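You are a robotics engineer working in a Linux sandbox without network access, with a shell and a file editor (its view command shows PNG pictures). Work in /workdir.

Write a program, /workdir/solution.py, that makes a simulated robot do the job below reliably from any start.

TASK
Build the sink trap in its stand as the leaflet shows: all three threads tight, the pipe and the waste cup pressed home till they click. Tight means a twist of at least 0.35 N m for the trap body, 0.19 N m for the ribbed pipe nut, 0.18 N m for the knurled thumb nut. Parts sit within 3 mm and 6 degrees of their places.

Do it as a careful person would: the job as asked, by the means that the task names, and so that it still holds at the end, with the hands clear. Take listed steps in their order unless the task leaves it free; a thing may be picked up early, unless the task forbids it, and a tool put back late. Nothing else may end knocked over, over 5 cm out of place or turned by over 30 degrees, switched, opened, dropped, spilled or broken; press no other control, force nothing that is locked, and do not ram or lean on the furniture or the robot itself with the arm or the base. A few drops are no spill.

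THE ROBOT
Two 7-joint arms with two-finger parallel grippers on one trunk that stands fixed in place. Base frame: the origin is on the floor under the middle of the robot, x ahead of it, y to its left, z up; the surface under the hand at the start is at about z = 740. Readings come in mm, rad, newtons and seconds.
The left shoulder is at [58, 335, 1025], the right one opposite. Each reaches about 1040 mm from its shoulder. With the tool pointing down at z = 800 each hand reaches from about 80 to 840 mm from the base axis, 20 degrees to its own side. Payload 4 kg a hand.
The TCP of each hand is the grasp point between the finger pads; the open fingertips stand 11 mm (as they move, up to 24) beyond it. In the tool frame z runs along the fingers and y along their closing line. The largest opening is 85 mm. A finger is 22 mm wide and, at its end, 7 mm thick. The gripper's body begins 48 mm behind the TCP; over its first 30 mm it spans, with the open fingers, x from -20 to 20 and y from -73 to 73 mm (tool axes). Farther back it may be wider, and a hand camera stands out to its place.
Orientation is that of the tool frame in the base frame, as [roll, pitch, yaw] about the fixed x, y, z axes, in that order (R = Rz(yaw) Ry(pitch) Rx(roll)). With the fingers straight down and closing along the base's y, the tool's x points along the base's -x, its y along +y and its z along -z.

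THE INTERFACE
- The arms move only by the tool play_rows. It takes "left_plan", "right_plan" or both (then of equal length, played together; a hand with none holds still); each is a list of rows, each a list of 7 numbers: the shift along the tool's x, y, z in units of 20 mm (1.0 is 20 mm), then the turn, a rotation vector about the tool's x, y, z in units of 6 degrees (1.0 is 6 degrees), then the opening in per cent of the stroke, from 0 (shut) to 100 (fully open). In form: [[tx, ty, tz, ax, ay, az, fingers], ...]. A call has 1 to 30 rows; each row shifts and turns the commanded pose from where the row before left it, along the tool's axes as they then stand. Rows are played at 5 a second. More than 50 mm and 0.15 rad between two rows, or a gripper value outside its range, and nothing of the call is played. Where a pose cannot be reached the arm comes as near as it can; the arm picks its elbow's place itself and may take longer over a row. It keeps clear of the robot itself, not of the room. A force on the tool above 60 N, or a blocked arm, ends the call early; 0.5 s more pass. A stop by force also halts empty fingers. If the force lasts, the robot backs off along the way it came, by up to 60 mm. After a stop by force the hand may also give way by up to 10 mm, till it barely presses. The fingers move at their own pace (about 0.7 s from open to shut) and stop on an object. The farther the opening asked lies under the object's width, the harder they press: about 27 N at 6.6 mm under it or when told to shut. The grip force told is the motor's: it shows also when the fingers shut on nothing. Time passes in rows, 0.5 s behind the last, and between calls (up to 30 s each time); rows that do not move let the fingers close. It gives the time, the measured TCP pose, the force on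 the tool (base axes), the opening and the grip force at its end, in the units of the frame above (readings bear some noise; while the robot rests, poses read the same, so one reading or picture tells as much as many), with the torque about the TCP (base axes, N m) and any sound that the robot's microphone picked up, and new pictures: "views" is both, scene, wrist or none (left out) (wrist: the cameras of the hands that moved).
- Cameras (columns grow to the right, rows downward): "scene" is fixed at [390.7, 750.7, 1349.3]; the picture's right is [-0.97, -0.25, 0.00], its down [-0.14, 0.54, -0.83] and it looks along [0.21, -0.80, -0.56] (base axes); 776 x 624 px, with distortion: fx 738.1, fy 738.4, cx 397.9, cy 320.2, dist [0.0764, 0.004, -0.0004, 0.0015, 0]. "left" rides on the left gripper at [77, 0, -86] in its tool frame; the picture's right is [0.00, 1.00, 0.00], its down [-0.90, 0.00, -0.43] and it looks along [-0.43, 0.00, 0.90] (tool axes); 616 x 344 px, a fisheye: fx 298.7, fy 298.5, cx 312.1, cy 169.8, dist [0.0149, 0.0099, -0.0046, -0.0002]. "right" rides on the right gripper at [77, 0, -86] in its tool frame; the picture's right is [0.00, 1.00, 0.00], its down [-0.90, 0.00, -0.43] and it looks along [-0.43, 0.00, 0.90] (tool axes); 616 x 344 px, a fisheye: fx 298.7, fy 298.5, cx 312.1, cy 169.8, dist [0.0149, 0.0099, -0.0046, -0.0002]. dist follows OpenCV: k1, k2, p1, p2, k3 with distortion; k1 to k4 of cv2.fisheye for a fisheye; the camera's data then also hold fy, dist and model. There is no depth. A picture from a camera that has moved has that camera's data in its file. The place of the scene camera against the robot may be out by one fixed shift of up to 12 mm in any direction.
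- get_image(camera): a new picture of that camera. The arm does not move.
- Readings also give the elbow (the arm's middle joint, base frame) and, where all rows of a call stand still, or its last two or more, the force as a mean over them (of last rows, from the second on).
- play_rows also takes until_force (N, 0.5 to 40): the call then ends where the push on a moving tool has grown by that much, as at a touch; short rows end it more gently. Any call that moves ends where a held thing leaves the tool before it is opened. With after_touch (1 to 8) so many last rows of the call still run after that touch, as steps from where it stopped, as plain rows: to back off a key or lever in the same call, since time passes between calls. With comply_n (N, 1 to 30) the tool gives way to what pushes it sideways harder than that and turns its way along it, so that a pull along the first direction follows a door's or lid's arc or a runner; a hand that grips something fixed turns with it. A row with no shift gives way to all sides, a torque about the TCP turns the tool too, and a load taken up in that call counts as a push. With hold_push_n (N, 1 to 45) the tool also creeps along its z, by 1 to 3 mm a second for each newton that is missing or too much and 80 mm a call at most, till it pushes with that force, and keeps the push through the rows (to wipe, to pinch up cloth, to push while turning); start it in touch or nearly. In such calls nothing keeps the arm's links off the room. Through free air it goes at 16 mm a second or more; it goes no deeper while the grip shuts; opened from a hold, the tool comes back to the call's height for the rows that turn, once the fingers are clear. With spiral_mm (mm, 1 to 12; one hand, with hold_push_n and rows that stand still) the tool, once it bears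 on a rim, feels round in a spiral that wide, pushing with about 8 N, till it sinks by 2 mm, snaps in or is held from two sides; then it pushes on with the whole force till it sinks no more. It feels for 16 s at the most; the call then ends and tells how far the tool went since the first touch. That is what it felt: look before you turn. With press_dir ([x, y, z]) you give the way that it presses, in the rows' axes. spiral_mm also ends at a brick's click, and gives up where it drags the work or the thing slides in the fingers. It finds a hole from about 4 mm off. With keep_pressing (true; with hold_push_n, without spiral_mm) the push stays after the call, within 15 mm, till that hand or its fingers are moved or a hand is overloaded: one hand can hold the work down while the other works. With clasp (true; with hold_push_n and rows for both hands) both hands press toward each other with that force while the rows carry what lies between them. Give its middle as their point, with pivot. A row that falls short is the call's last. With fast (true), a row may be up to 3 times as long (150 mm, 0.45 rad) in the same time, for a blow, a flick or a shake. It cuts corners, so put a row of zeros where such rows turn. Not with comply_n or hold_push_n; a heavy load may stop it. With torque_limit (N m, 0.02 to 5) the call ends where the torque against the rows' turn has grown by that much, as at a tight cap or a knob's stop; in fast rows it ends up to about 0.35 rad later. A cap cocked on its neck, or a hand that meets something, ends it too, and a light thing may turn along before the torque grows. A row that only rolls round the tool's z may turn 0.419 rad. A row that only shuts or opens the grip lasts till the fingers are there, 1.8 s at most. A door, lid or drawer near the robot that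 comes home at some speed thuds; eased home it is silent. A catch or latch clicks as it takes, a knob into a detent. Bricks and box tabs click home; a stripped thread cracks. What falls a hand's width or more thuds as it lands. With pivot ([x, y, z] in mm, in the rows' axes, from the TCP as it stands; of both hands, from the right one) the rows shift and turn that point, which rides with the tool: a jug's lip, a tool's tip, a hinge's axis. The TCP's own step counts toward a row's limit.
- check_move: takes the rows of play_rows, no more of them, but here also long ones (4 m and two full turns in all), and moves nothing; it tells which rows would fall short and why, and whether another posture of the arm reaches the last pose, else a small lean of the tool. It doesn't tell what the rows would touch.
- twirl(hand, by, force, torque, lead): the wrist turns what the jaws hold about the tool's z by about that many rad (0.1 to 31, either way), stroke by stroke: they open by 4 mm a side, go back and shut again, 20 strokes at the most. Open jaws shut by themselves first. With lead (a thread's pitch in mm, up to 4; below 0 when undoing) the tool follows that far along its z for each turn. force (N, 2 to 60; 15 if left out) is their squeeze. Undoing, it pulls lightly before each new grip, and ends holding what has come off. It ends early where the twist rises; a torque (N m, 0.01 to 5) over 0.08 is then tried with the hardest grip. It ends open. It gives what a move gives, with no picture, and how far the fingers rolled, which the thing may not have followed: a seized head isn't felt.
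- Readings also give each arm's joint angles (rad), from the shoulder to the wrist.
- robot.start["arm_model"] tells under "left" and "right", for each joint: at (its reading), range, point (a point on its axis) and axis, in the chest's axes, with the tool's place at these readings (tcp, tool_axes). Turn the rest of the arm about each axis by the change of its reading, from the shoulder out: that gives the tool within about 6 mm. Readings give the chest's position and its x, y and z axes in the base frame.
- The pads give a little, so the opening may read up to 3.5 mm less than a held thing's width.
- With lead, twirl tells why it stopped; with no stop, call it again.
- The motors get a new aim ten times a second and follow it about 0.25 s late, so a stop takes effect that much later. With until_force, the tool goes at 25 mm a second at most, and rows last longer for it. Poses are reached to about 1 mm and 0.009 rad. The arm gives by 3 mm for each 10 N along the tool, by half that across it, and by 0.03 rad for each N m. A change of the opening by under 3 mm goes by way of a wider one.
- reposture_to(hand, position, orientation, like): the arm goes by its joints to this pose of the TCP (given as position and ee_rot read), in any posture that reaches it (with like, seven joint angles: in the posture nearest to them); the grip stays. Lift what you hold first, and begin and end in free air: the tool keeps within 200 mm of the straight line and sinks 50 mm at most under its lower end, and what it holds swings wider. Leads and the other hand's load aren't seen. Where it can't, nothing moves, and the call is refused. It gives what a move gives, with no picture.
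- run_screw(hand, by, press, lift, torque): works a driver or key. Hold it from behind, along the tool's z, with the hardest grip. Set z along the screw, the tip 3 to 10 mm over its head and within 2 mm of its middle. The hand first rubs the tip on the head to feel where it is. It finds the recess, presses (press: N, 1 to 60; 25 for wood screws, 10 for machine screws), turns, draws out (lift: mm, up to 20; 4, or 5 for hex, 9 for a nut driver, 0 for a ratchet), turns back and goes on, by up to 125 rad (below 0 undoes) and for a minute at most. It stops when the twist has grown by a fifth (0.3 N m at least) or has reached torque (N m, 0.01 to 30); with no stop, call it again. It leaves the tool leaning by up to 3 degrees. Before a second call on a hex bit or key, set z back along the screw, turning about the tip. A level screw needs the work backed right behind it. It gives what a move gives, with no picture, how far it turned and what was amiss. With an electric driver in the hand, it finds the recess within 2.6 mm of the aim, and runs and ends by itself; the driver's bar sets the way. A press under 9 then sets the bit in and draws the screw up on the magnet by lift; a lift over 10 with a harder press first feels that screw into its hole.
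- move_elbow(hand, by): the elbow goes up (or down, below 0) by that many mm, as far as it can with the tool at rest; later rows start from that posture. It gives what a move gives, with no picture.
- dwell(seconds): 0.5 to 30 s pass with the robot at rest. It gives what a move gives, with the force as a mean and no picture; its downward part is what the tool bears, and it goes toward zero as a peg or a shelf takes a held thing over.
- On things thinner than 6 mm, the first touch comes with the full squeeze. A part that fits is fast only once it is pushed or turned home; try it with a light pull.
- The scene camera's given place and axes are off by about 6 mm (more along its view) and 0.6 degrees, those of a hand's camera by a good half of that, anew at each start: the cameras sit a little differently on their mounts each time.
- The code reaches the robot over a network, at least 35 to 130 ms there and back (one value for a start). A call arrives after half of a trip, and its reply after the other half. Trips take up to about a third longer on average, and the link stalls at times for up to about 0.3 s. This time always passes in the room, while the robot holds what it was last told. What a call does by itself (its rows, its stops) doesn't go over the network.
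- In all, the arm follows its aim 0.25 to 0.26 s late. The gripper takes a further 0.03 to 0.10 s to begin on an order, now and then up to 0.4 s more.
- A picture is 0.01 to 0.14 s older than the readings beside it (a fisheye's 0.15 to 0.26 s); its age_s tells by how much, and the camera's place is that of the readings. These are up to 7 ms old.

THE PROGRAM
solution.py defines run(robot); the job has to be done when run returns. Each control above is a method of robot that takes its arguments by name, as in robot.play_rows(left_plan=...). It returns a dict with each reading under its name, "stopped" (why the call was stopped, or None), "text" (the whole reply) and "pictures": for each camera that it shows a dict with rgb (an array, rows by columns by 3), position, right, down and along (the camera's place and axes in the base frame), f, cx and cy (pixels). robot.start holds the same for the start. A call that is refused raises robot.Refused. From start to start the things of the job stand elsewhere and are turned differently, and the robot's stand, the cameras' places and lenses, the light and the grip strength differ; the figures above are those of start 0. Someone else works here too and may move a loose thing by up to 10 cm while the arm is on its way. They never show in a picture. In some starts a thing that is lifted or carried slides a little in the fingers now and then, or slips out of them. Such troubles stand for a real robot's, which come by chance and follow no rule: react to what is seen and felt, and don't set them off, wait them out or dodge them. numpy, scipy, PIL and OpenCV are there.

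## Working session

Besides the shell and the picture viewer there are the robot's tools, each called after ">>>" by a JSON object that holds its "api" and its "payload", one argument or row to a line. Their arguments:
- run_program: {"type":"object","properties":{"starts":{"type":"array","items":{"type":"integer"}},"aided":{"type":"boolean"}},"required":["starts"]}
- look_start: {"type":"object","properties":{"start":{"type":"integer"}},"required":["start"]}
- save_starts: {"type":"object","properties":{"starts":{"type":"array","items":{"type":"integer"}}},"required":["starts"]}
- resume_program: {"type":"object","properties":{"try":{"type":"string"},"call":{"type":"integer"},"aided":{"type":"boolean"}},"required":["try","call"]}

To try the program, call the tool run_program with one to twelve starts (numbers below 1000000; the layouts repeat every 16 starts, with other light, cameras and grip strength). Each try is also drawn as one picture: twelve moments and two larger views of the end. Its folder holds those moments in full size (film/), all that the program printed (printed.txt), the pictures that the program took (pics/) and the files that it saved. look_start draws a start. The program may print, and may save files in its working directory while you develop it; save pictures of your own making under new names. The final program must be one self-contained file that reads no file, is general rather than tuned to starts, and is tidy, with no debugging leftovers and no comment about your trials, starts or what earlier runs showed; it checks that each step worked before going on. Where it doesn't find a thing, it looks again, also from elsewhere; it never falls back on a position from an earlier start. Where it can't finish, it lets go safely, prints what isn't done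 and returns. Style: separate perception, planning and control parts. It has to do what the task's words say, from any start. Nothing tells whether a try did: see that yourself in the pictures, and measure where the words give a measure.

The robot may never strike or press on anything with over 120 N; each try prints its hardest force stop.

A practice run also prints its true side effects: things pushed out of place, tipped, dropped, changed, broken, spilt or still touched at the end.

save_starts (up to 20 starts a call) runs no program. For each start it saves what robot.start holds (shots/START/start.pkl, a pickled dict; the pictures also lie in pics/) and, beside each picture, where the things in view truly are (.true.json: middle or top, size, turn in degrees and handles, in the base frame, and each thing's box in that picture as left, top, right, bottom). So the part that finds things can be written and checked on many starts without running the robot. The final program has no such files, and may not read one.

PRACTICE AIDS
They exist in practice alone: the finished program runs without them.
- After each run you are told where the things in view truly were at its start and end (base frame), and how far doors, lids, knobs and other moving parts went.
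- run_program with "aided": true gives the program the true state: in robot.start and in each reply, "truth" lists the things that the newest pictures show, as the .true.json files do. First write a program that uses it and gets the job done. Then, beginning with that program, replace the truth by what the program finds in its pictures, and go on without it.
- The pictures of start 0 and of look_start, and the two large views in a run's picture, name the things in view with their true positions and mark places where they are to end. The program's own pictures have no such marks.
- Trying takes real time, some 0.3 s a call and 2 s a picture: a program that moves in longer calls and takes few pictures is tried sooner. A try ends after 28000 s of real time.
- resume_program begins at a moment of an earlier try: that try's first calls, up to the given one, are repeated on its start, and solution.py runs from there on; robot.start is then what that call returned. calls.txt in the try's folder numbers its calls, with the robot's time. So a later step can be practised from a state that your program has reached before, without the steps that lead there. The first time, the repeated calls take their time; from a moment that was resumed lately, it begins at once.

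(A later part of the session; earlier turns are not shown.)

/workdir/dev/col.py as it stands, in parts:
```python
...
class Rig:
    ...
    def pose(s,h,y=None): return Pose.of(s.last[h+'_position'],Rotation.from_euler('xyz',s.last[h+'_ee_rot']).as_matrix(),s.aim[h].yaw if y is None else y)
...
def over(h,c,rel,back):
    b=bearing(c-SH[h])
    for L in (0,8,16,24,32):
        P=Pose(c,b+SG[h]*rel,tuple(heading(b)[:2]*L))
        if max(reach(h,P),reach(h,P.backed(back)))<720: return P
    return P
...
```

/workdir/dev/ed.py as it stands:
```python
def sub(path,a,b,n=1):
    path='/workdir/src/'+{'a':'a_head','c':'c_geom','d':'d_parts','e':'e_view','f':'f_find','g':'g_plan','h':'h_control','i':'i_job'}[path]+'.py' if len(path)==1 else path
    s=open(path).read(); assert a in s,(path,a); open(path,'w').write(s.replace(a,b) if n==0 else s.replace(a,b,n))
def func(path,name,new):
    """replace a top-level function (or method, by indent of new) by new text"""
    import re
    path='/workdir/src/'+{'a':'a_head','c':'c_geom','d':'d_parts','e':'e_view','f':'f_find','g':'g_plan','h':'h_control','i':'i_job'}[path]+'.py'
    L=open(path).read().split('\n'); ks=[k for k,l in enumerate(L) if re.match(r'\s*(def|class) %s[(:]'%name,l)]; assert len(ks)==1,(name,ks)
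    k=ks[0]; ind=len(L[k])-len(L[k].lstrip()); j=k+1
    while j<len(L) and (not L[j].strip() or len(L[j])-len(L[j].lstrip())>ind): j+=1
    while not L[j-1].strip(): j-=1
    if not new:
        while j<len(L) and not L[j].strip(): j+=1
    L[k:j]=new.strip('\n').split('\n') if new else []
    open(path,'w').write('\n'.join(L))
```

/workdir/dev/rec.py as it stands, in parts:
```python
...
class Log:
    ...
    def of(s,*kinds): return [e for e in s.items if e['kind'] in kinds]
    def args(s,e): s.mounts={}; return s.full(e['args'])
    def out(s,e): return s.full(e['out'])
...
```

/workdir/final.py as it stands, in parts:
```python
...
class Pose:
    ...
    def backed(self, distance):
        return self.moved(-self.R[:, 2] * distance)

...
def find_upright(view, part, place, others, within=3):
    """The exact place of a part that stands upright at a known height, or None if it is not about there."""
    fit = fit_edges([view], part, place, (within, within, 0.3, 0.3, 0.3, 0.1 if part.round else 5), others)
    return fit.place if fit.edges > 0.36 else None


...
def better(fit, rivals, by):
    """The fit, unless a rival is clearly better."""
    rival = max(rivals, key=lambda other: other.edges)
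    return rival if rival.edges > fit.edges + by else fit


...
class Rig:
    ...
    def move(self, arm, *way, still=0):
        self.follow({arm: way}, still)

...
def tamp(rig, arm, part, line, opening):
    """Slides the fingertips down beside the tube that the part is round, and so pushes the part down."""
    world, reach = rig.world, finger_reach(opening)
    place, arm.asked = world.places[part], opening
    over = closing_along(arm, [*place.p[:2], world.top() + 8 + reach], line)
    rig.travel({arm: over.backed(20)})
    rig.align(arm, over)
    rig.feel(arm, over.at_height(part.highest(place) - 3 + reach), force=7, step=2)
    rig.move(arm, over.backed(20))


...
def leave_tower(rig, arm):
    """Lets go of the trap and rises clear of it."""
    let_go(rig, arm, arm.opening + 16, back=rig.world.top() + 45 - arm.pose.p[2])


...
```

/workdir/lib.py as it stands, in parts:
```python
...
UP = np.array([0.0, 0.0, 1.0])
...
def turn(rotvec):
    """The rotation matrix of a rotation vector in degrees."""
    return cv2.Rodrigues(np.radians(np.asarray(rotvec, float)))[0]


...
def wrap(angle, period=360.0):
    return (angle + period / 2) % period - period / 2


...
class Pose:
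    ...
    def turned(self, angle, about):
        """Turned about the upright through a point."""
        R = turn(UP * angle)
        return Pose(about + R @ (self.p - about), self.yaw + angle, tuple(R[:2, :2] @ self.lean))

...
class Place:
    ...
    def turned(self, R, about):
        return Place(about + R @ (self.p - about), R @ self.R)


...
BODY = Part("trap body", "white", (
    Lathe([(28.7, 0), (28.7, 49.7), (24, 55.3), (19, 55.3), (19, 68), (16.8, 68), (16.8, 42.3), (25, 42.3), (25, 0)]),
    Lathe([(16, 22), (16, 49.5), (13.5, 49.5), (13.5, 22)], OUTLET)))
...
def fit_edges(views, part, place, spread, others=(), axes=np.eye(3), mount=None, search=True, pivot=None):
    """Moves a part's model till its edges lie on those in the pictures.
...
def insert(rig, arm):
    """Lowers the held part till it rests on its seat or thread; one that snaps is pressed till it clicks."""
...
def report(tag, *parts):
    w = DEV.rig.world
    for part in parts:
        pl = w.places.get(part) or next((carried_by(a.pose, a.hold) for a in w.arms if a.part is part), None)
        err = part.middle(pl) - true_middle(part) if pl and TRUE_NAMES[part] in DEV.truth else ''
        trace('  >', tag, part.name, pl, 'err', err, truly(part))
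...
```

```bash
cd /workdir; cat > w/x1.py <<'EOF'
import sys,time; sys.path.insert(0,'/workdir/dev')
from rec import *
for run in sys.argv[1:]:
    L=Log(run)
    for e in L.of('find_upright'):
        a=L.args(e)
        if a[1] is not BODY: continue
        view,part,place,others=a[:4]; within=a[4] if len(a)>4 else 3
        t=e['truth'].get('trap body')
        res=[]
        t0=time.time()
        for d in (0,-40,-30,-20,-10,10,20,30,40):
            f=fit_edges([view],part,place.turned(turn(UP*d),place.p),(within,within,.3,.3,.3,5),others)
            res.append((f.edges,wrap(f.place.yaw-place.yaw)))
        b=max(res)
        print(run,'#%d'%e['call'],'yaw %.0f'%place.yaw,'T %s'%('%.0f'%wrap(t['yaw']-place.yaw) if t else '-'),'| 0: %.2f %.1f | best %.2f %.1f |'%(*res[0],*b),' '.join('%.2f/%.0f'%r for r in res[1:]),'%.1fs'%(time.time()-t0), '<<<' if abs(b[1]-res[0][1])>3 else '',flush=True)
EOF
export OMP_NUM_THREADS=1; (python w/x1.py 055_start131 055_start128 055_start129 055_start130 055_start132 055_start134 > w/x1a.txt &  python w/x1.py 055_start135 055_start136 055_start137 055_start138 055_start141 055_start142 > w/x1b.txt; wait); cat w/x1a.txt w/x1b.txt | cut -c7-
```

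```text
art131 #134 yaw -59 T - | 0: 0.65 0.7 | best 0.65 0.7 | 0.54/-37 0.55/-27 0.56/-19 0.58/-10 0.58/11 0.58/21 0.58/29 0.57/37 1.3s 
art131 #168 yaw -17 T - | 0: 0.69 0.4 | best 0.69 0.4 | 0.55/-43 0.56/-28 0.56/-21 0.69/0 0.69/0 0.57/15 0.57/26 0.56/37 1.1s 
art131 #188 yaw -87 T - | 0: 0.53 -7.5 | best 0.69 11.1 | 0.50/-44 0.48/-32 0.53/-19 0.53/-11 0.69/11 0.69/11 0.53/30 0.52/39 1.4s <<<
art131 #196 yaw -91 T - | 0: 0.54 -1.4 | best 0.68 18.5 | 0.52/-46 0.46/-35 0.47/-23 0.51/-12 0.55/5 0.68/18 0.57/24 0.52/41 1.5s <<<
art131 #207 yaw -92 T - | 0: 0.64 -3.9 | best 0.73 20.1 | 0.62/-44 0.62/-34 0.61/-22 0.65/-5 0.65/8 0.73/20 0.73/20 0.66/38 1.2s <<<
art131 #518 yaw -96 T - | 0: 0.46 6.3 | best 0.75 20.0 | 0.22/-42 0.32/-35 0.30/-27 0.40/-6 0.75/20 0.74/20 0.74/21 0.44/35 1.0s <<<
art128 #142 yaw -79 T - | 0: 0.64 3.2 | best 0.64 3.2 | 0.57/-40 0.57/-32 0.58/-19 0.57/-10 0.64/3 0.60/17 0.59/29 0.59/39 1.3s 
art128 #175 yaw -35 T - | 0: 0.72 0.5 | best 0.72 0.6 | 0.58/-36 0.60/-28 0.58/-19 0.63/-4 0.72/1 0.59/12 0.57/23 0.57/37 1.2s 
art128 #192 yaw -82 T - | 0: 0.71 0.6 | best 0.71 0.6 | 0.51/-35 0.52/-31 0.55/-17 0.59/-4 0.70/1 0.54/23 0.52/31 0.53/31 1.3s 
art128 #203 yaw -90 T - | 0: 0.69 0.1 | best 0.69 0.1 | 0.51/-41 0.50/-31 0.52/-19 0.68/-0 0.69/0 0.53/17 0.50/28 0.49/34 1.2s 
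art128 #255 yaw -90 T - | 0: 0.69 0.2 | best 0.69 0.2 | 0.61/-38 0.61/-30 0.61/-18 0.61/-14 0.62/13 0.61/19 0.59/30 0.60/39 1.0s 
art128 #603 yaw -90 T - | 0: 0.71 0.3 | best 0.71 0.3 | 0.31/-34 0.35/-30 0.36/-16 0.69/0 0.71/1 0.40/20 0.39/27 0.28/45 1.0s 
art129 #142 yaw 141 T - | 0: 0.59 0.8 | best 0.59 0.8 | 0.50/-36 0.50/-24 0.51/-13 0.51/-4 0.53/9 0.50/19 0.49/28 0.48/38 1.2s 
art129 #174 yaw -177 T - | 0: 0.63 -0.8 | best 0.63 -0.8 | 0.55/-39 0.55/-36 0.56/-17 0.57/-11 0.57/8 0.56/18 0.56/27 0.55/42 1.3s 
art129 #190 yaw 136 T - | 0: 0.60 0.4 | best 0.60 0.2 | 0.44/-34 0.45/-30 0.47/-19 0.60/0 0.60/1 0.44/27 0.43/31 0.43/34 1.3s 
art129 #200 yaw 90 T - | 0: 0.60 0.0 | best 0.60 0.0 | 0.44/-33 0.45/-32 0.46/-21 0.59/-0 0.60/0 0.47/20 0.45/28 0.44/32 1.4s 
art129 #213 yaw 90 T - | 0: 0.70 -0.1 | best 0.70 -0.1 | 0.61/-40 0.60/-33 0.61/-20 0.63/-13 0.63/7 0.62/20 0.61/28 0.61/38 1.2s 
art129 #560 yaw 90 T - | 0: 0.65 -4.0 | best 0.65 -4.0 | 0.36/-32 0.36/-32 0.41/-17 0.64/-4 0.46/4 0.39/18 0.35/26 0.25/44 1.1s 
art129 #568 yaw 90 T - | 0: 0.63 -0.0 | best 0.63 -0.4 | 0.31/-34 0.34/-30 0.39/-17 0.63/-0 0.63/0 0.43/12 0.38/27 0.23/44 1.1s 
art130 #136 yaw 148 T - | 0: 0.71 1.2 | best 0.71 1.3 | 0.64/-45 0.62/-29 0.63/-19 0.64/-11 0.71/1 0.63/20 0.62/25 0.59/34 1.3s 
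art130 #166 yaw -170 T - | 0: 0.72 1.1 | best 0.72 1.3 | 0.64/-44 0.66/-31 0.66/-15 0.66/-14 0.72/1 0.67/18 0.66/28 0.66/38 1.2s 
art130 #184 yaw 123 T - | 0: 0.60 3.0 | best 0.72 10.6 | 0.51/-35 0.53/-24 0.55/-20 0.57/-8 0.72/11 0.72/11 0.57/23 0.54/37 1.3s <<<
art130 #196 yaw 90 T - | 0: 0.71 7.5 | best 0.71 7.5 | 0.51/-33 0.55/-25 0.55/-24 0.56/-14 0.71/8 0.60/15 0.56/32 0.54/39 1.2s 
art130 #205 yaw 90 T - | 0: 0.72 0.3 | best 0.72 0.3 | 0.53/-33 0.54/-30 0.55/-20 0.71/-0 0.58/9 0.56/21 0.55/27 0.54/31 1.3s 
art130 #218 yaw 91 T - | 0: 0.74 0.4 | best 0.74 0.4 | 0.62/-45 0.64/-32 0.63/-24 0.66/-11 0.74/1 0.66/13 0.65/25 0.64/31 0.9s 
art130 #543 yaw 91 T - | 0: 0.76 -3.4 | best 0.77 -3.8 | 0.33/-43 0.41/-27 0.44/-21 0.77/-4 0.75/-3 0.41/21 0.29/34 0.33/42 0.9s 
art130 #551 yaw 91 T - | 0: 0.79 0.0 | best 0.79 0.0 | 0.35/-40 0.38/-27 0.47/-11 0.78/-0 0.77/0 0.53/12 0.25/36 0.25/44 1.0s 
art132 #137 yaw -38 T - | 0: 0.63 0.3 | best 0.63 0.3 | 0.52/-39 0.53/-31 0.54/-22 0.63/0 0.63/0 0.55/18 0.55/26 0.52/34 1.3s 
art132 #171 yaw 3 T - | 0: 0.70 -0.7 | best 0.70 -0.7 | 0.56/-41 0.57/-33 0.58/-24 0.61/-10 0.70/-1 0.60/15 0.60/26 0.58/35 1.2s 
art132 #186 yaw -55 T - | 0: 0.59 3.0 | best 0.72 11.6 | 0.50/-44 0.50/-31 0.52/-23 0.54/-9 0.72/12 0.72/12 0.56/25 0.54/36 1.4s <<<
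art132 #198 yaw -90 T - | 0: 0.68 8.4 | best 0.68 8.4 | 0.46/-45 0.47/-34 0.51/-16 0.51/-13 0.68/9 0.66/9 0.52/28 0.52/34 1.4s 
art132 #207 yaw -90 T - | 0: 0.68 0.1 | best 0.68 0.1 | 0.46/-41 0.49/-32 0.50/-21 0.61/-2 0.68/0 0.52/23 0.51/30 0.52/44 1.2s 
art132 #220 yaw -90 T - | 0: 0.74 0.0 | best 0.74 0.0 | 0.62/-35 0.63/-33 0.64/-17 0.73/-0 0.73/0 0.64/15 0.63/30 0.63/41 1.1s 
art132 #596 yaw -90 T - | 0: 0.67 -1.4 | best 0.67 -1.7 | 0.26/-43 0.38/-28 0.42/-15 0.67/-2 0.66/-1 0.37/22 0.25/32 0.29/45 1.0s 
art134 #141 yaw 172 T - | 0: 0.72 -0.8 | best 0.72 -0.9 | 0.63/-36 0.65/-21 0.65/-15 0.72/-1 0.62/19 0.61/27 0.61/35 0.61/43 1.5s 
art134 #183 yaw -148 T - | 0: 0.69 2.8 | best 0.70 2.7 | 0.60/-33 0.59/-24 0.61/-14 0.70/3 0.70/3 0.60/16 0.57/38 0.58/48 1.4s 
art134 #203 yaw 167 T - | 0: 0.75 0.8 | best 0.75 0.8 | 0.57/-33 0.57/-29 0.59/-22 0.66/-4 0.61/12 0.58/23 0.57/31 0.57/32 1.4s 
art134 #214 yaw 90 T - | 0: 0.73 -0.4 | best 0.74 -0.3 | 0.57/-30 0.58/-21 0.59/-15 0.73/-1 0.74/-0 0.58/18 0.58/24 0.55/33 1.4s 
art134 #226 yaw 89 T - | 0: 0.77 0.0 | best 0.77 0.0 | 0.67/-41 0.67/-30 0.69/-18 0.69/-13 0.77/0 0.68/17 0.68/27 0.67/41 1.1s 
art134 #545 yaw 89 T - | 0: 0.80 -3.0 | best 0.81 -3.3 | 0.34/-46 0.34/-36 0.49/-16 0.81/-3 0.80/-3 0.36/22 0.28/34 0.30/47 0.9s 
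art134 #556 yaw 89 T - | 0: 0.78 -0.1 | best 0.80 -0.5 | 0.34/-44 0.37/-32 0.47/-16 0.80/-1 0.78/0 0.33/25 0.28/34 0.35/44 0.8s 
art135 #158 yaw -89 T - | 0: 0.63 2.6 | best 0.63 2.7 | 0.56/-40 0.56/-30 0.55/-18 0.56/-8 0.63/3 0.58/19 0.57/30 0.56/39 1.3s 
art135 #187 yaw -46 T - | 0: 0.73 -0.3 | best 0.73 -0.3 | 0.59/-38 0.60/-29 0.61/-19 0.73/-0 0.73/-0 0.61/17 0.61/29 0.62/44 1.1s 
art135 #207 yaw -91 T - | 0: 0.69 -0.7 | best 0.69 -0.7 | 0.48/-36 0.52/-26 0.54/-15 0.60/-4 0.58/5 0.52/21 0.50/33 0.52/40 1.2s 
art135 #222 yaw -92 T - | 0: 0.73 0.2 | best 0.73 0.2 | 0.62/-44 0.62/-32 0.62/-25 0.64/-13 0.73/0 0.65/16 0.65/24 0.65/36 1.0s 
art135 #591 yaw -92 T - | 0: 0.74 -2.7 | best 0.74 -3.3 | 0.26/-39 0.36/-30 0.74/-3 0.74/-3 0.73/-2 0.37/19 0.27/35 0.28/38 0.9s 
art135 #601 yaw -90 T - | 0: 0.77 -0.1 | best 0.77 -0.1 | 0.28/-37 0.34/-29 0.36/-17 0.74/-0 0.76/0 0.41/11 0.33/27 0.29/34 0.9s 
art136 #141 yaw 172 T - | 0: 0.71 0.0 | best 0.71 0.0 | 0.64/-33 0.65/-22 0.64/-11 0.71/-0 0.62/17 0.62/27 0.62/35 0.63/46 1.3s 
art136 #166 yaw -147 T - | 0: 0.72 7.4 | best 0.72 7.4 | 0.62/-40 0.61/-31 0.64/-15 0.65/-10 0.72/8 0.65/20 0.62/35 0.61/45 1.3s 
art136 #185 yaw 153 T - | 0: 0.59 2.2 | best 0.71 11.3 | 0.50/-35 0.54/-22 0.55/-19 0.56/-12 0.71/11 0.71/11 0.55/29 0.53/42 1.3s <<<
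art136 #195 yaw 90 T - | 0: 0.70 8.9 | best 0.70 9.0 | 0.49/-36 0.52/-24 0.53/-22 0.55/-6 0.70/9 0.70/9 0.54/29 0.54/41 1.3s 
art136 #208 yaw 90 T - | 0: 0.71 0.2 | best 0.71 0.2 | 0.49/-39 0.52/-30 0.55/-20 0.57/-11 0.62/4 0.55/19 0.53/29 0.51/34 1.2s 
art136 #262 yaw 90 T - | 0: 0.72 0.1 | best 0.73 -0.0 | 0.63/-38 0.64/-23 0.65/-14 0.73/-0 0.72/0 0.65/14 0.64/33 0.64/41 1.1s 
art136 #587 yaw 90 T - | 0: 0.79 0.1 | best 0.79 0.1 | 0.35/-42 0.26/-36 0.44/-18 0.78/-0 0.78/0 0.45/18 0.39/26 0.28/43 0.9s 
art137 #144 yaw 160 T - | 0: 0.66 -0.2 | best 0.66 -0.1 | 0.58/-36 0.58/-22 0.59/-13 0.60/-5 0.66/-0 0.58/16 0.55/36 0.56/37 1.2s 
art137 #179 yaw -159 T - | 0: 0.72 0.5 | best 0.72 0.5 | 0.63/-41 0.63/-32 0.63/-19 0.66/-9 0.66/5 0.64/21 0.64/31 0.64/44 1.2s 
art137 #200 yaw 155 T - | 0: 0.70 -0.2 | best 0.70 -0.2 | 0.52/-43 0.52/-28 0.53/-20 0.70/-0 0.70/-0 0.52/20 0.52/29 0.51/32 1.2s 
art137 #210 yaw 90 T - | 0: 0.69 0.1 | best 0.69 -0.1 | 0.50/-34 0.51/-29 0.53/-19 0.69/-0 0.59/5 0.54/20 0.52/29 0.52/30 1.2s 
art137 #224 yaw 90 T - | 0: 0.77 -0.3 | best 0.77 -0.5 | 0.67/-43 0.67/-31 0.68/-23 0.77/-0 0.77/-0 0.71/14 0.69/26 0.67/36 1.0s 
art137 #553 yaw 90 T - | 0: 0.74 0.1 | best 0.75 0.4 | 0.33/-43 0.32/-30 0.41/-15 0.74/-0 0.75/0 0.49/13 0.30/38 0.36/45 0.9s 
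art138 #137 yaw -177 T - | 0: 0.65 0.8 | best 0.65 0.8 | 0.58/-42 0.59/-25 0.60/-16 0.59/-11 0.59/8 0.58/15 0.57/34 0.58/38 1.2s 
art138 #169 yaw -135 T - | 0: 0.71 0.9 | best 0.71 0.9 | 0.62/-38 0.64/-26 0.65/-18 0.65/-9 0.63/14 0.62/24 0.62/33 0.62/49 1.1s 
art138 #186 yaw 162 T - | 0: 0.60 7.0 | best 0.69 11.1 | 0.51/-46 0.52/-22 0.54/-17 0.54/-9 0.69/11 0.69/11 0.52/32 0.50/42 1.2s <<<
art138 #194 yaw 90 T - | 0: 0.68 4.0 | best 0.68 4.0 | 0.48/-34 0.50/-26 0.52/-18 0.56/-3 0.68/4 0.53/19 0.51/33 0.52/32 1.2s 
art138 #202 yaw 90 T - | 0: 0.69 0.1 | best 0.69 -0.0 | 0.51/-34 0.53/-30 0.53/-22 0.69/-0 0.59/5 0.54/18 0.51/29 0.52/30 1.2s 
art138 #215 yaw 90 T - | 0: 0.70 -0.2 | best 0.70 -0.2 | 0.60/-40 0.59/-32 0.61/-20 0.62/-13 0.69/-0 0.63/19 0.61/27 0.61/37 1.1s 
art141 #171 yaw 71 T - | 0: 0.62 0.1 | best 0.62 0.1 | 0.51/-48 0.51/-33 0.53/-22 0.55/-12 0.62/0 0.54/13 0.55/21 0.53/34 1.2s 
art141 #204 yaw 112 T - | 0: 0.64 0.7 | best 0.64 0.7 | 0.56/-45 0.56/-27 0.57/-21 0.57/-9 0.63/1 0.58/18 0.55/25 0.54/40 1.3s 
art141 #222 yaw 67 T - | 0: 0.67 -0.1 | best 0.67 -0.1 | 0.50/-33 0.50/-32 0.51/-22 0.66/-0 0.66/0 0.52/19 0.50/27 0.48/34 1.3s 
art141 #232 yaw 90 T - | 0: 0.63 -0.0 | best 0.63 -0.2 | 0.47/-31 0.47/-30 0.49/-19 0.63/-0 0.62/0 0.48/20 0.47/31 0.48/39 1.3s 
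art141 #244 yaw 90 T - | 0: 0.72 -0.2 | best 0.72 -0.2 | 0.63/-36 0.63/-31 0.64/-20 0.72/-0 0.65/13 0.65/17 0.64/33 0.63/37 1.1s 
art141 #623 yaw 90 T - | 0: 0.69 1.0 | best 0.69 1.0 | 0.30/-41 0.36/-26 0.34/-22 0.69/1 0.69/1 0.66/2 0.30/23 0.31/34 1.0s 
art142 #136 yaw -135 T - | 0: 0.56 -3.1 | best 0.56 -3.2 | 0.50/-41 0.50/-30 0.50/-19 0.56/-3 0.51/9 0.51/18 0.50/30 0.50/40 1.3s 
art142 #164 yaw -97 T - | 0: 0.65 0.7 | best 0.66 0.8 | 0.56/-39 0.57/-27 0.58/-20 0.58/-8 0.66/1 0.56/20 0.56/32 0.55/38 1.0s 
art142 #180 yaw -143 T - | 0: 0.68 -0.2 | best 0.68 -0.2 | 0.55/-40 0.56/-34 0.58/-16 0.57/-8 0.68/0 0.51/18 0.50/30 0.48/37 1.1s 
art142 #190 yaw -90 T - | 0: 0.66 -0.0 | best 0.67 0.1 | 0.49/-34 0.50/-30 0.51/-25 0.57/-6 0.67/0 0.52/18 0.50/30 0.50/32 1.2s 
art142 #203 yaw -90 T - | 0: 0.78 0.4 | best 0.78 0.2 | 0.68/-37 0.68/-31 0.69/-16 0.78/0 0.70/7 0.68/17 0.68/28 0.68/46 1.0s 
art142 #568 yaw -90 T - | 0: 0.63 -4.6 | best 0.63 -4.6 | 0.34/-35 0.36/-32 0.39/-16 0.62/-5 0.62/-4 0.35/20 0.28/33 0.31/43 0.9s 
art142 #577 yaw -90 T - | 0: 0.70 0.2 | best 0.71 -0.2 | 0.31/-33 0.35/-29 0.40/-13 0.71/-0 0.69/1 0.69/1 0.37/25 0.23/43 0.9s 
```

```bash
cd /workdir; cp -r src w/src_055; cat > w/e1.py <<'EOF'
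import sys; sys.path.insert(0,'/workdir/dev')
from ed import *
sub('f','''    fit = fit_edges([view], part, place, (within, within, 0.3, 0.3, 0.3, 0.1 if part.round else 5), others)
''','''    spread, yaws = (within, within, 0.3, 0.3, 0.3, 0.1 if part.round else 5), range(-40, 41, 8) if part is BODY else [0]
    fits = [fit_edges([view], part, place.turned(turn(UP * yaw), place.p), spread, others) for yaw in yaws]
    fit = better(fits[len(fits) // 2], fits, by=0.02)
''')
sub('i','''    rig.move(arm, over.backed(20))
    report("tamped"''','''    rig.move(arm, arm.pose.backed(2))
    leave_tower(rig, arm)
    report("tamped"''')
EOF
python w/e1.py; sh dev/build.sh; awk 'length>120' final.py; sed -n 279,290p src/f_find.py; cat src/g_plan.py | grep -v '#dev$' | sed -n 1,330p
```

```text
def find_upright(view, part, place, others, within=3):
    """The exact place of a part that stands upright at a known height, or None if it is not about there."""
    spread, yaws = (within, within, 0.3, 0.3, 0.3, 0.1 if part.round else 5), range(-40, 41, 8) if part is BODY else [0]
    fits = [fit_edges([view], part, place.turned(turn(UP * yaw), place.p), spread, others) for yaw in yaws]
    fit = better(fits[len(fits) // 2], fits, by=0.02)
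    trace("  upright", part.name, fit.place.p - place.p, "yaw %.1f edges %.2f" % (wrap(fit.place.yaw - place.yaw), fit.edges))  #dev
    return fit.place if fit.edges > 0.36 else None


def find_thumb_nut(views, standing, flange):
    """Two fits of a thumb nut let go over the flange: standing on its stud, and toppled in the basin."""
    others, toppled = [(FLANGE, flange)], []


# ---------------------------------------------------------------- planning: what is known

@dataclass(frozen=True)
class Grip:
    """Where a part is gripped: how high over its foot, how far behind the fingertips, how wide and off its axis."""
    height: float
    depth: float
    width: float
    aside: float = 0.0

    @property
    def openings(self):
        """How far the fingers open for it, the roomier first. A wall is pinched with one finger inside the part."""
        if self.aside:
            return (self.width + 26,) if self.width > 10 else (self.width + 6,)
        return min(85, self.width + 17), self.width + 9


@dataclass(frozen=True)
class Thread:
    """Turns from first touch to the end, the last degrees over which it stiffens, and twists: asked and aimed at."""
    turns: float
    pitch: float
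    ramp: float
    tight: float
    limit: float

    @property
    def travel(self):
        return self.turns * self.pitch


@dataclass(frozen=True)
class Seal:
    """How far a seal drops past its tube's rim, how it is hooked over that (pairs of dip and slack), and how
    far the fingers first open, so that they still guide it.

    Should it catch: how far under the rim the fingertips centre it, and their opening to push it down.
    """
    drop: float
    hooking: tuple
    loosened: float
    centred_at: float
    tamping: float


GRIPS = {STAND: Grip(36, 10, 15.5, 34), BOWL: Grip(48, 10, 58), BOWL_SEAL: Grip(2, 3.8, 6.4, 25.7),
         BODY: Grip(63, 5, 38), PIPE: Grip(60, 12, 30), PIPE_SEAL: Grip(3, 4.8, 6.8, 16.1), PIPE_NUT: Grip(10, 6, 48),
         CUP: Grip(34.5, 7.5, 56), GASKET: Grip(2.2, 4, 8.4, 24.4), FLANGE: Grip(13, 6, 58),
         THUMB_NUT: Grip(24.5, 7.5, 27.5)}
BARREL = Grip(42, 8, 56)
LYING_GRIPS = {BODY: [BARREL, GRIPS[BODY]], FLANGE: [Grip(4, 6, 36)]}
THREADS = {BODY: Thread(3, 2.0, 16, 0.35, 0.6), PIPE_NUT: Thread(3, 2.4, 33, 0.19, 0.42),
           THUMB_NUT: Thread(6, 1.0, 39, 0.18, 0.28)}
SEALS = {BOWL_SEAL: Seal(12, ((8, 0),), 6, 12, 50), PIPE_SEAL: Seal(54.5, ((13, 3), (6, 0.2)), 3.2, 3, 33.5),
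         GASKET: Seal(3, ((5, 0),), 6, 5, 47)}
FIRST_TWIST, LAST_TWIST = 45, 320
SEATED_WITHIN = {BOWL: 6, BODY: 2.2, PIPE_NUT: 9, FLANGE: 7, THUMB_NUT: 3.4}
SNAPS = (PIPE, CUP)
PRESSING_OPENINGS = {PIPE: 22.0, CUP: 38.0, FLANGE: 42.0, THUMB_NUT: 6.0}
SEATS = {STAND: 0, BOWL: 20, BOWL_SEAL: 70, BODY: 74, PIPE: 118.5, PIPE_SEAL: 142, PIPE_NUT: 133, CUP: 180,
         GASKET: 220, FLANGE: 213, THUMB_NUT: 216}
GOES_ON = {BOWL: STAND, BOWL_SEAL: BOWL, BODY: BOWL, PIPE: BODY, PIPE_SEAL: PIPE, PIPE_NUT: PIPE, CUP: PIPE,
           GASKET: CUP, FLANGE: CUP, THUMB_NUT: FLANGE}


class Arm:
    """One arm: where its hand is, how far it is open and what it carries.

    At `home` the fingers point down; at `level` they point ahead, with the wrist bent up.
    """
    UPPER_ARM, FOREARM, HAND, ELBOW_ROOM, ELBOW_SWING = 420.8, 314.3, 309.5, 115.0, 140.0

    def __init__(self, name, side):
        self.name, self.side, self.mount = name, side, Mount()
        self.shoulder = np.array([58.0, 335.0 * side, 1025.0])
        self.home = Pose(np.array([390.0, 385.0 * side, 1020.0]), 175.0 * side)
        self.level = Pose(np.array([660.0, 350.0 * side, 1100.0]), 170.0 * side, (81.0, -14.0 * side))
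        self.pose, self.opening, self.asked = self.home, 85.0, 85.0
        self.part = self.hold = self.grasp = None

    def outward(self, point):
        return heading(bearing(point - self.shoulder))

    def twist(self, pose):
        """How far the wrist is wound; 180 is the middle of its range."""
        return self.side * (pose.yaw - bearing(pose.p - self.shoulder))

    def stretch(self, pose):
        return np.linalg.norm(pose.backed(self.HAND).p - self.shoulder)

    def elbow(self, pose):
        """Where the elbow is at its highest."""
        line = pose.backed(self.HAND).p - self.shoulder
        stretch, line = np.linalg.norm(line), unit(line)
        along = min((self.UPPER_ARM ** 2 - self.FOREARM ** 2 + stretch ** 2) / (2 * stretch), self.UPPER_ARM)
        return self.shoulder + line * along + unit(UP - line * line[2]) * np.sqrt(self.UPPER_ARM ** 2 - along ** 2)

    def bend(self, pose):
        """How far the wrist is bent. Where it is nearly straight, small moves throw the elbow about."""
        return angle_between(pose.backed(self.HAND).p - self.elbow(pose), pose.R[:, 2])

    def reaches(self, pose, spare=0):
        """Whether the arm gets there with its elbow up, its wrist within its limits and clear of the trunk."""
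        wrist = pose.backed(self.HAND).p
        return (262 + spare <= np.linalg.norm(wrist - self.shoulder) <= 724 - spare and 30 <= self.twist(pose) <= 325
                and np.hypot(*wrist[:2]) > 300 and np.linalg.norm(wrist - self.shoulder * (1, -1, 1)) > 190
                and self.bend(pose) < 110)

    def pose_at(self, point, R):
        return Pose.of(point, R, bearing(point - self.shoulder) + 180 * self.side)

    def above(self, point, twist=180):
        return Pose(np.array(point, float), bearing(point - self.shoulder) + twist * self.side)

    def drawn_in(self, pose):
        """The pose, brought towards the shoulder till it is in reach."""
        while self.stretch(pose) > 722 and np.linalg.norm((pose.p - self.shoulder)[:2]) > 300:
            pose = pose.moved(-3 * self.outward(pose.p))
        return pose


class Chain:
    """An arm's joints, as the robot describes them."""

    def __init__(self, model, chest):
        self.angles, self.range = np.array(model["at"], float), np.array(model["range"], float).T
        self.points, self.axes = from_frame(chest, model["point"]), unit(model["axis"]) @ chest.R.T
        self.tool = carried_by(chest, Place(np.array(model["tcp"], float), np.array(model["tool_axes"], float).T))

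    def at(self, angles):
        """The tool's place at these angles, a point on each joint's axis, and those axes."""
        link, points, axes = Place(np.zeros(3)), [], []
        for point, axis, change in zip(self.points, self.axes, np.degrees(angles - self.angles)):
            points.append(from_frame(link, point))
            axes.append(link.R @ axis)
            link = link.turned(turn(axes[-1] * change), points[-1])
        return carried_by(link, self.tool), np.array(points), np.array(axes)

    def towards(self, angles, goal):
        """The angles after a short move to the goal: the joints move as little as they can, and stop at their ends."""
        tool, points, axes = self.at(angles)
        rates = np.vstack([np.cross(axes, tool.p - points).T / 1000, axes.T])
        error = np.append((goal.p - tool.p) / 1000, cv2.Rodrigues(goal.R @ tool.R.T)[0])
        for _ in range(2):
            wanted = angles + rates.T @ np.linalg.solve(rates @ rates.T + np.eye(6) * 1e-4, error)
            allowed = np.clip(wanted, *self.range)
            rates = rates * (wanted == allowed)
        return allowed

    def elbows(self, angles, path):
        """Where the elbow will be at each pose of a path that starts at these angles."""
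        postures = [angles]
        for a, b in zip(path, path[1:]):
            postures.append(self.towards(self.towards(postures[-1], a.towards(b, 0.5)), b))
        return np.array([self.at(posture)[1][3] for posture in postures])


@cache
def hand_points(opening):
    wrist = [heading(np.arange(0, 360, 30)) * 48 - UP * z for z in range(170, 370, 30)]
    return np.vstack([*(block.skin(8) for block in finger_blocks(opening)[::4]),
                      *(block.skin(18) for block in finger_blocks(opening) + HAND_BLOCKS), *wrist])


class World:
    """The room, the parts as last seen, those already built up, and the arms."""

    def __init__(self):
        self.left, self.right = self.arms = Arm("left", 1), Arm("right", -1)
        self.room, self.places, self.built = None, {}, []
        self.site, self.failed_grasps = None, []

    def others(self, *parts):
        return [(part, place) for part, place in self.places.items() if part not in parts]

    def surroundings(self):
        """The room, with the stand's plate as a thing to lie on once it is set up."""
        return replace(self.room, stand=self.places[STAND]) if self.built else self.room

    def other(self, arm):
        return self.left if arm is self.right else self.right

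    def nearer_arm(self, part):
        return self.left if self.places[part].p[1] > 0 else self.right

    def shift_tower(self, part, place):
        """Takes in a new sighting of a built part: all that is built goes with it."""
        shift = (place.p - self.places[part].p) * (1, 1, 0)
        self.places.update({other: self.places[other].moved(shift) for other in self.built})
        self.places[part] = replace(self.places[part], R=turn(UP * place.yaw))

    def add(self, part, place):
        self.places[part] = place
        self.built.append(part)

    def take_off(self, part, place=None):
        """Notes that a part is not built in after all, and where it lies if that is known."""
        self.built.remove(part)
        del self.places[part]
        if place:
            self.places[part] = place

    def seat(self, part):
        """Where the part belongs, over the one that it goes on."""
        below = self.places[GOES_ON[part]]
        return Place(np.array([*below.at(GOES_ON[part].height)[:2], self.places[STAND].p[2] + SEATS[part]]))

    def turning_left(self, part):
        """How far a threaded part should still turn, by its height over its seat."""
        return (self.places[part].p[2] - self.seat(part).p[2]) / THREADS[part].pitch * 360

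    def rim(self, seal):
        """The height of the rim that a seal has to pass."""
        return self.seat(seal).p[2] + SEALS[seal].drop

    def top(self):
        return max(part.highest(self.places[part]) for part in self.built)

    def clearance(self, arm, pose, opening, ignore=(), now=False, ground=True):
        """The least distance from the hand in that pose to the room and the parts.

        With `now`, what it carries and the other hand count too.
        """
        if self.room is None:
            return 100.0
        points = hand_points(round(opening))
        if now and arm.part:
            points = np.vstack([points, from_frame(arm.hold, arm.part.skin)])
        points = from_frame(pose, points)
        gaps = [self.room.distance(points).min(), self.room.wall_distance(arm.elbow(pose)) - arm.ELBOW_ROOM,
                self.headroom(points) if ground else 100]
        low, high = points.min(0), points.max(0)
        for part, place in self.others(*ignore):
            middle, reach = part.middle(place), part.span + 40
            if (middle > low - reach).all() and (middle < high + reach).all():
                gaps.append(part.distance(place, points[((points - middle) ** 2).sum(1) < reach ** 2]).min(initial=40))
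        if now:
            other = self.other(arm)
            local = into_frame(other.pose, points)
            close = local[(np.abs(local - (0, 0, -170)) < (140, 140, 240)).all(1)]
            gaps += [block.distance(close).min(initial=40) for block in finger_blocks(other.opening) + HAND_BLOCKS]
        return min(gaps)

    def headroom(self, points):
        return (points[:, 2] - self.room.ground(points)).min()


def cheapest(options, penalty, accept=None):
    """The best of (cost, option) pairs. The dearer penalty is only worked out as needed; None rules one out."""
    queue = [(cost, k, False, option) for k, (cost, option) in enumerate(options)]
    heapq.heapify(queue)
    while queue:
        cost, k, priced, option = heapq.heappop(queue)
        if priced and (accept is None or accept(option)):
            return option
        extra = None if priced else penalty(option)
        if extra is not None:
            heapq.heappush(queue, (cost + extra, k, True, option))
    return None


def crowding(gap, least=2.0):
    """The penalty for passing this close to something."""
    return None if gap < least else 3 * max(0.0, 14 - gap)


def awkwardness(arm, pose):
    lean = np.array([*pose.lean, 0])
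    in_line = abs(lean @ arm.outward(pose.p)) if np.linalg.norm(lean) > 32 else 0
    return (0.3 * np.linalg.norm(lean) + 0.3 * in_line + abs(arm.twist(pose) - 180) / 25
            + max(0, arm.stretch(pose) - 640) / 12 + 1.5 * max(0, 28 - arm.bend(pose)))


def detour(arm, pose):
    """The cost of getting there from where the hand is; the first part of the way counts most."""
    return np.sqrt(effort(arm.pose, pose.at_height(arm.pose.p[2]))) / 3


# ---------------------------------------------------------------- planning: paths

def route(world, arm, goal):
    """Poses that lead to the goal clear of everything: straight if possible, else up, over or round."""
    start, opening = arm.pose, max(arm.opening, arm.asked)

    def gap(pose):
        return world.clearance(arm, pose, opening, now=True)

    def lifted(pose, z):
        return arm.drawn_in(pose.at_height(max(z, pose.p[2])))

    ends = [(start.p, gap(start)), (goal.p, gap(goal))]

    def shortfall(stops):
        worst = 0.0
        for a, b in zip([start, *stops], stops):
            for share in np.linspace(0, 1, int(effort(a, b) / 22) + 2)[1:]:
                pose = a.towards(b, share)
                wanted = min(22, *(own - 2 + 0.2 * np.linalg.norm(pose.p - end) for end, own in ends))
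                worst = max(worst, wanted - gap(pose), arm.stretch(pose) - 730, 255 - arm.stretch(pose))
                if worst > 15:
                    return None
        return 60 * worst

    ways = [[goal]]
    for z in (860, 900, 950, 1000, 1050, 1100):
        up, over = lifted(start, z), lifted(goal, z)
        ways += [[up, goal], [over, goal], [up, over, goal]]
        for x, y in ((340, 150), (430, 250), (560, 280), (680, 150)):
            aside = lifted(replace(start.towards(goal, 0.5), p=np.array([x, y * arm.side, z], float)), z)
            ways += [[aside, goal], [up, aside, over, goal]]
    ways = [[b for a, b in zip([start, *way], way) if effort(a, b) > 1 or b is goal] for way in ways]
    way = cheapest([(sum(effort(a, b) + 40 for a, b in zip([start, *way], way)), way) for way in ways], shortfall)
    if way is None:
        raise Trouble(f"no clear path for the {arm.name} hand")
    return way


def effort(a, b):
    """The length of a move, a degree counting as much as six millimetres."""
    return max(np.linalg.norm(b.p - a.p), 6 * (abs(b.yaw - a.yaw) + np.linalg.norm(np.subtract(b.lean, a.lean))))


# ---------------------------------------------------------------- planning: grasps and places to set down

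@dataclass(frozen=True)
class Grasp:
    """`slant` is the angle between the fingers and the part's axis; `opening` is that before the grip."""
```

```bash
cd /workdir; cat > w/e2.py <<'EOF'
import sys; sys.path.insert(0,'/workdir/dev')
from ed import *
sub('f','''    spread, yaws = (within, within, 0.3, 0.3, 0.3, 0.1 if part.round else 5), range(-40, 41, 8) if part is BODY else [0]
    fits = [fit_edges([view], part, place.turned(turn(UP * yaw), place.p), spread, others) for yaw in yaws]
''','''    spread = (within, within, 0.3, 0.3, 0.3, 0.1 if part.round else 5)
    yaws = range(-40, 41, 8) if part is BODY else [0]
    fits = [fit_edges([view], part, place.turned(turn(UP * yaw), place.p), spread, others) for yaw in yaws]
''')
EOF
python w/e2.py; sh dev/build.sh; awk 'length>120' final.py; cat dev/build.sh
cat > w/x2.py <<'EOF'
import sys; sys.path.insert(0,'/workdir/dev')
from rec import *
for run in sys.argv[1:]:
    L=Log(run); out=[]
    for e in L.of('find_upright'):
        a=L.args(e)
        if a[1] is not BODY: continue
        p=find_upright(*a); o=L.out(e); t=e['truth'].get('trap body')
        out.append('%s/%s'%tuple('%.0f'%wrap(x.yaw-t['yaw']) if x and t else ('%.0f'%x.yaw if x else '-') for x in (o,p)))
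    print(run,*out,flush=True)
EOF
export OMP_NUM_THREADS=1; (python w/x2.py 055_start131 $(ls runs | grep ^048) > w/x2.txt & python dev/fake.py 3 10 2>&1 | tail -8; wait); cat w/x2.txt
```

```text
cd /workdir
cat src/[a-z]_*.py dev/hooks.py > lib.py
cat src/[a-z]_*.py | grep -v '#dev$' > final.py
if [ "$1" = final ]; then cp final.py solution.py; else cp lib.py solution.py; fi
python3 -c "import lib, final"
The trap is built.
== layout 3 sim 801 cpu 45 site L([395.   0. 740.] t0.0 y95) ['stand'] elbow least 221 raises 2
The trap is built.
== layout 10 sim 761 cpu 37 site L([575.   0. 747.] t0.0 y105) ['stand'] elbow least 125 raises 1
055_start131 -58/-58 -17/-17 -94/-76 -92/-72 -96/-72 -90/-76
048_start100 0/0 -0/-0 -13/-0 -14/-0 -19/-0 -17/1 -12/-1 -1/-1 0/0
048_start101 -1/-1 -0/-0 -7/-0 -0/-0 0/0 0/0 0/0 -0/-0
048_start103 1/1 0/0 -0/-0 0/0 0/0 -0/-0
048_start104 0/0 1/1 -4/0 -0/-0 -0/-0 -0/-0 0/0
048_start105 -0/-0 -7/1 -5/0 0/0 0/0 0/0 1/1 1/1
048_start106 -6/0 0/0 0/0 0/0 0/0 -0/-0 0/0
048_start107 -8/0 -12/1 -0/-0 0/0 0/0 -0/-0
048_start109 -0/-0 0/0 -10/-1 -1/-1 0/0 1/1 0/0
048_start110 0/0 0/0 -5/0 0/0 -0/-0 -0/-0 1/1 -0/-0
048_start96 1/1 -1/-1 0/0 0/0 0/0 -0/-0
048_start97 -0/-0 0/0 0/0 0/0 0/0 -0/-0
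048_start98 -0/-0 0/0 0/0 0/0 0/0 -0/-0 0/0
```

```bash
cd /workdir; sh dev/build.sh final; cp solution.py w/sol_056.py; grep -c "" solution.py; grep -n "trace\|report(\|DEV\|truth" solution.py
```

```text
2449
```

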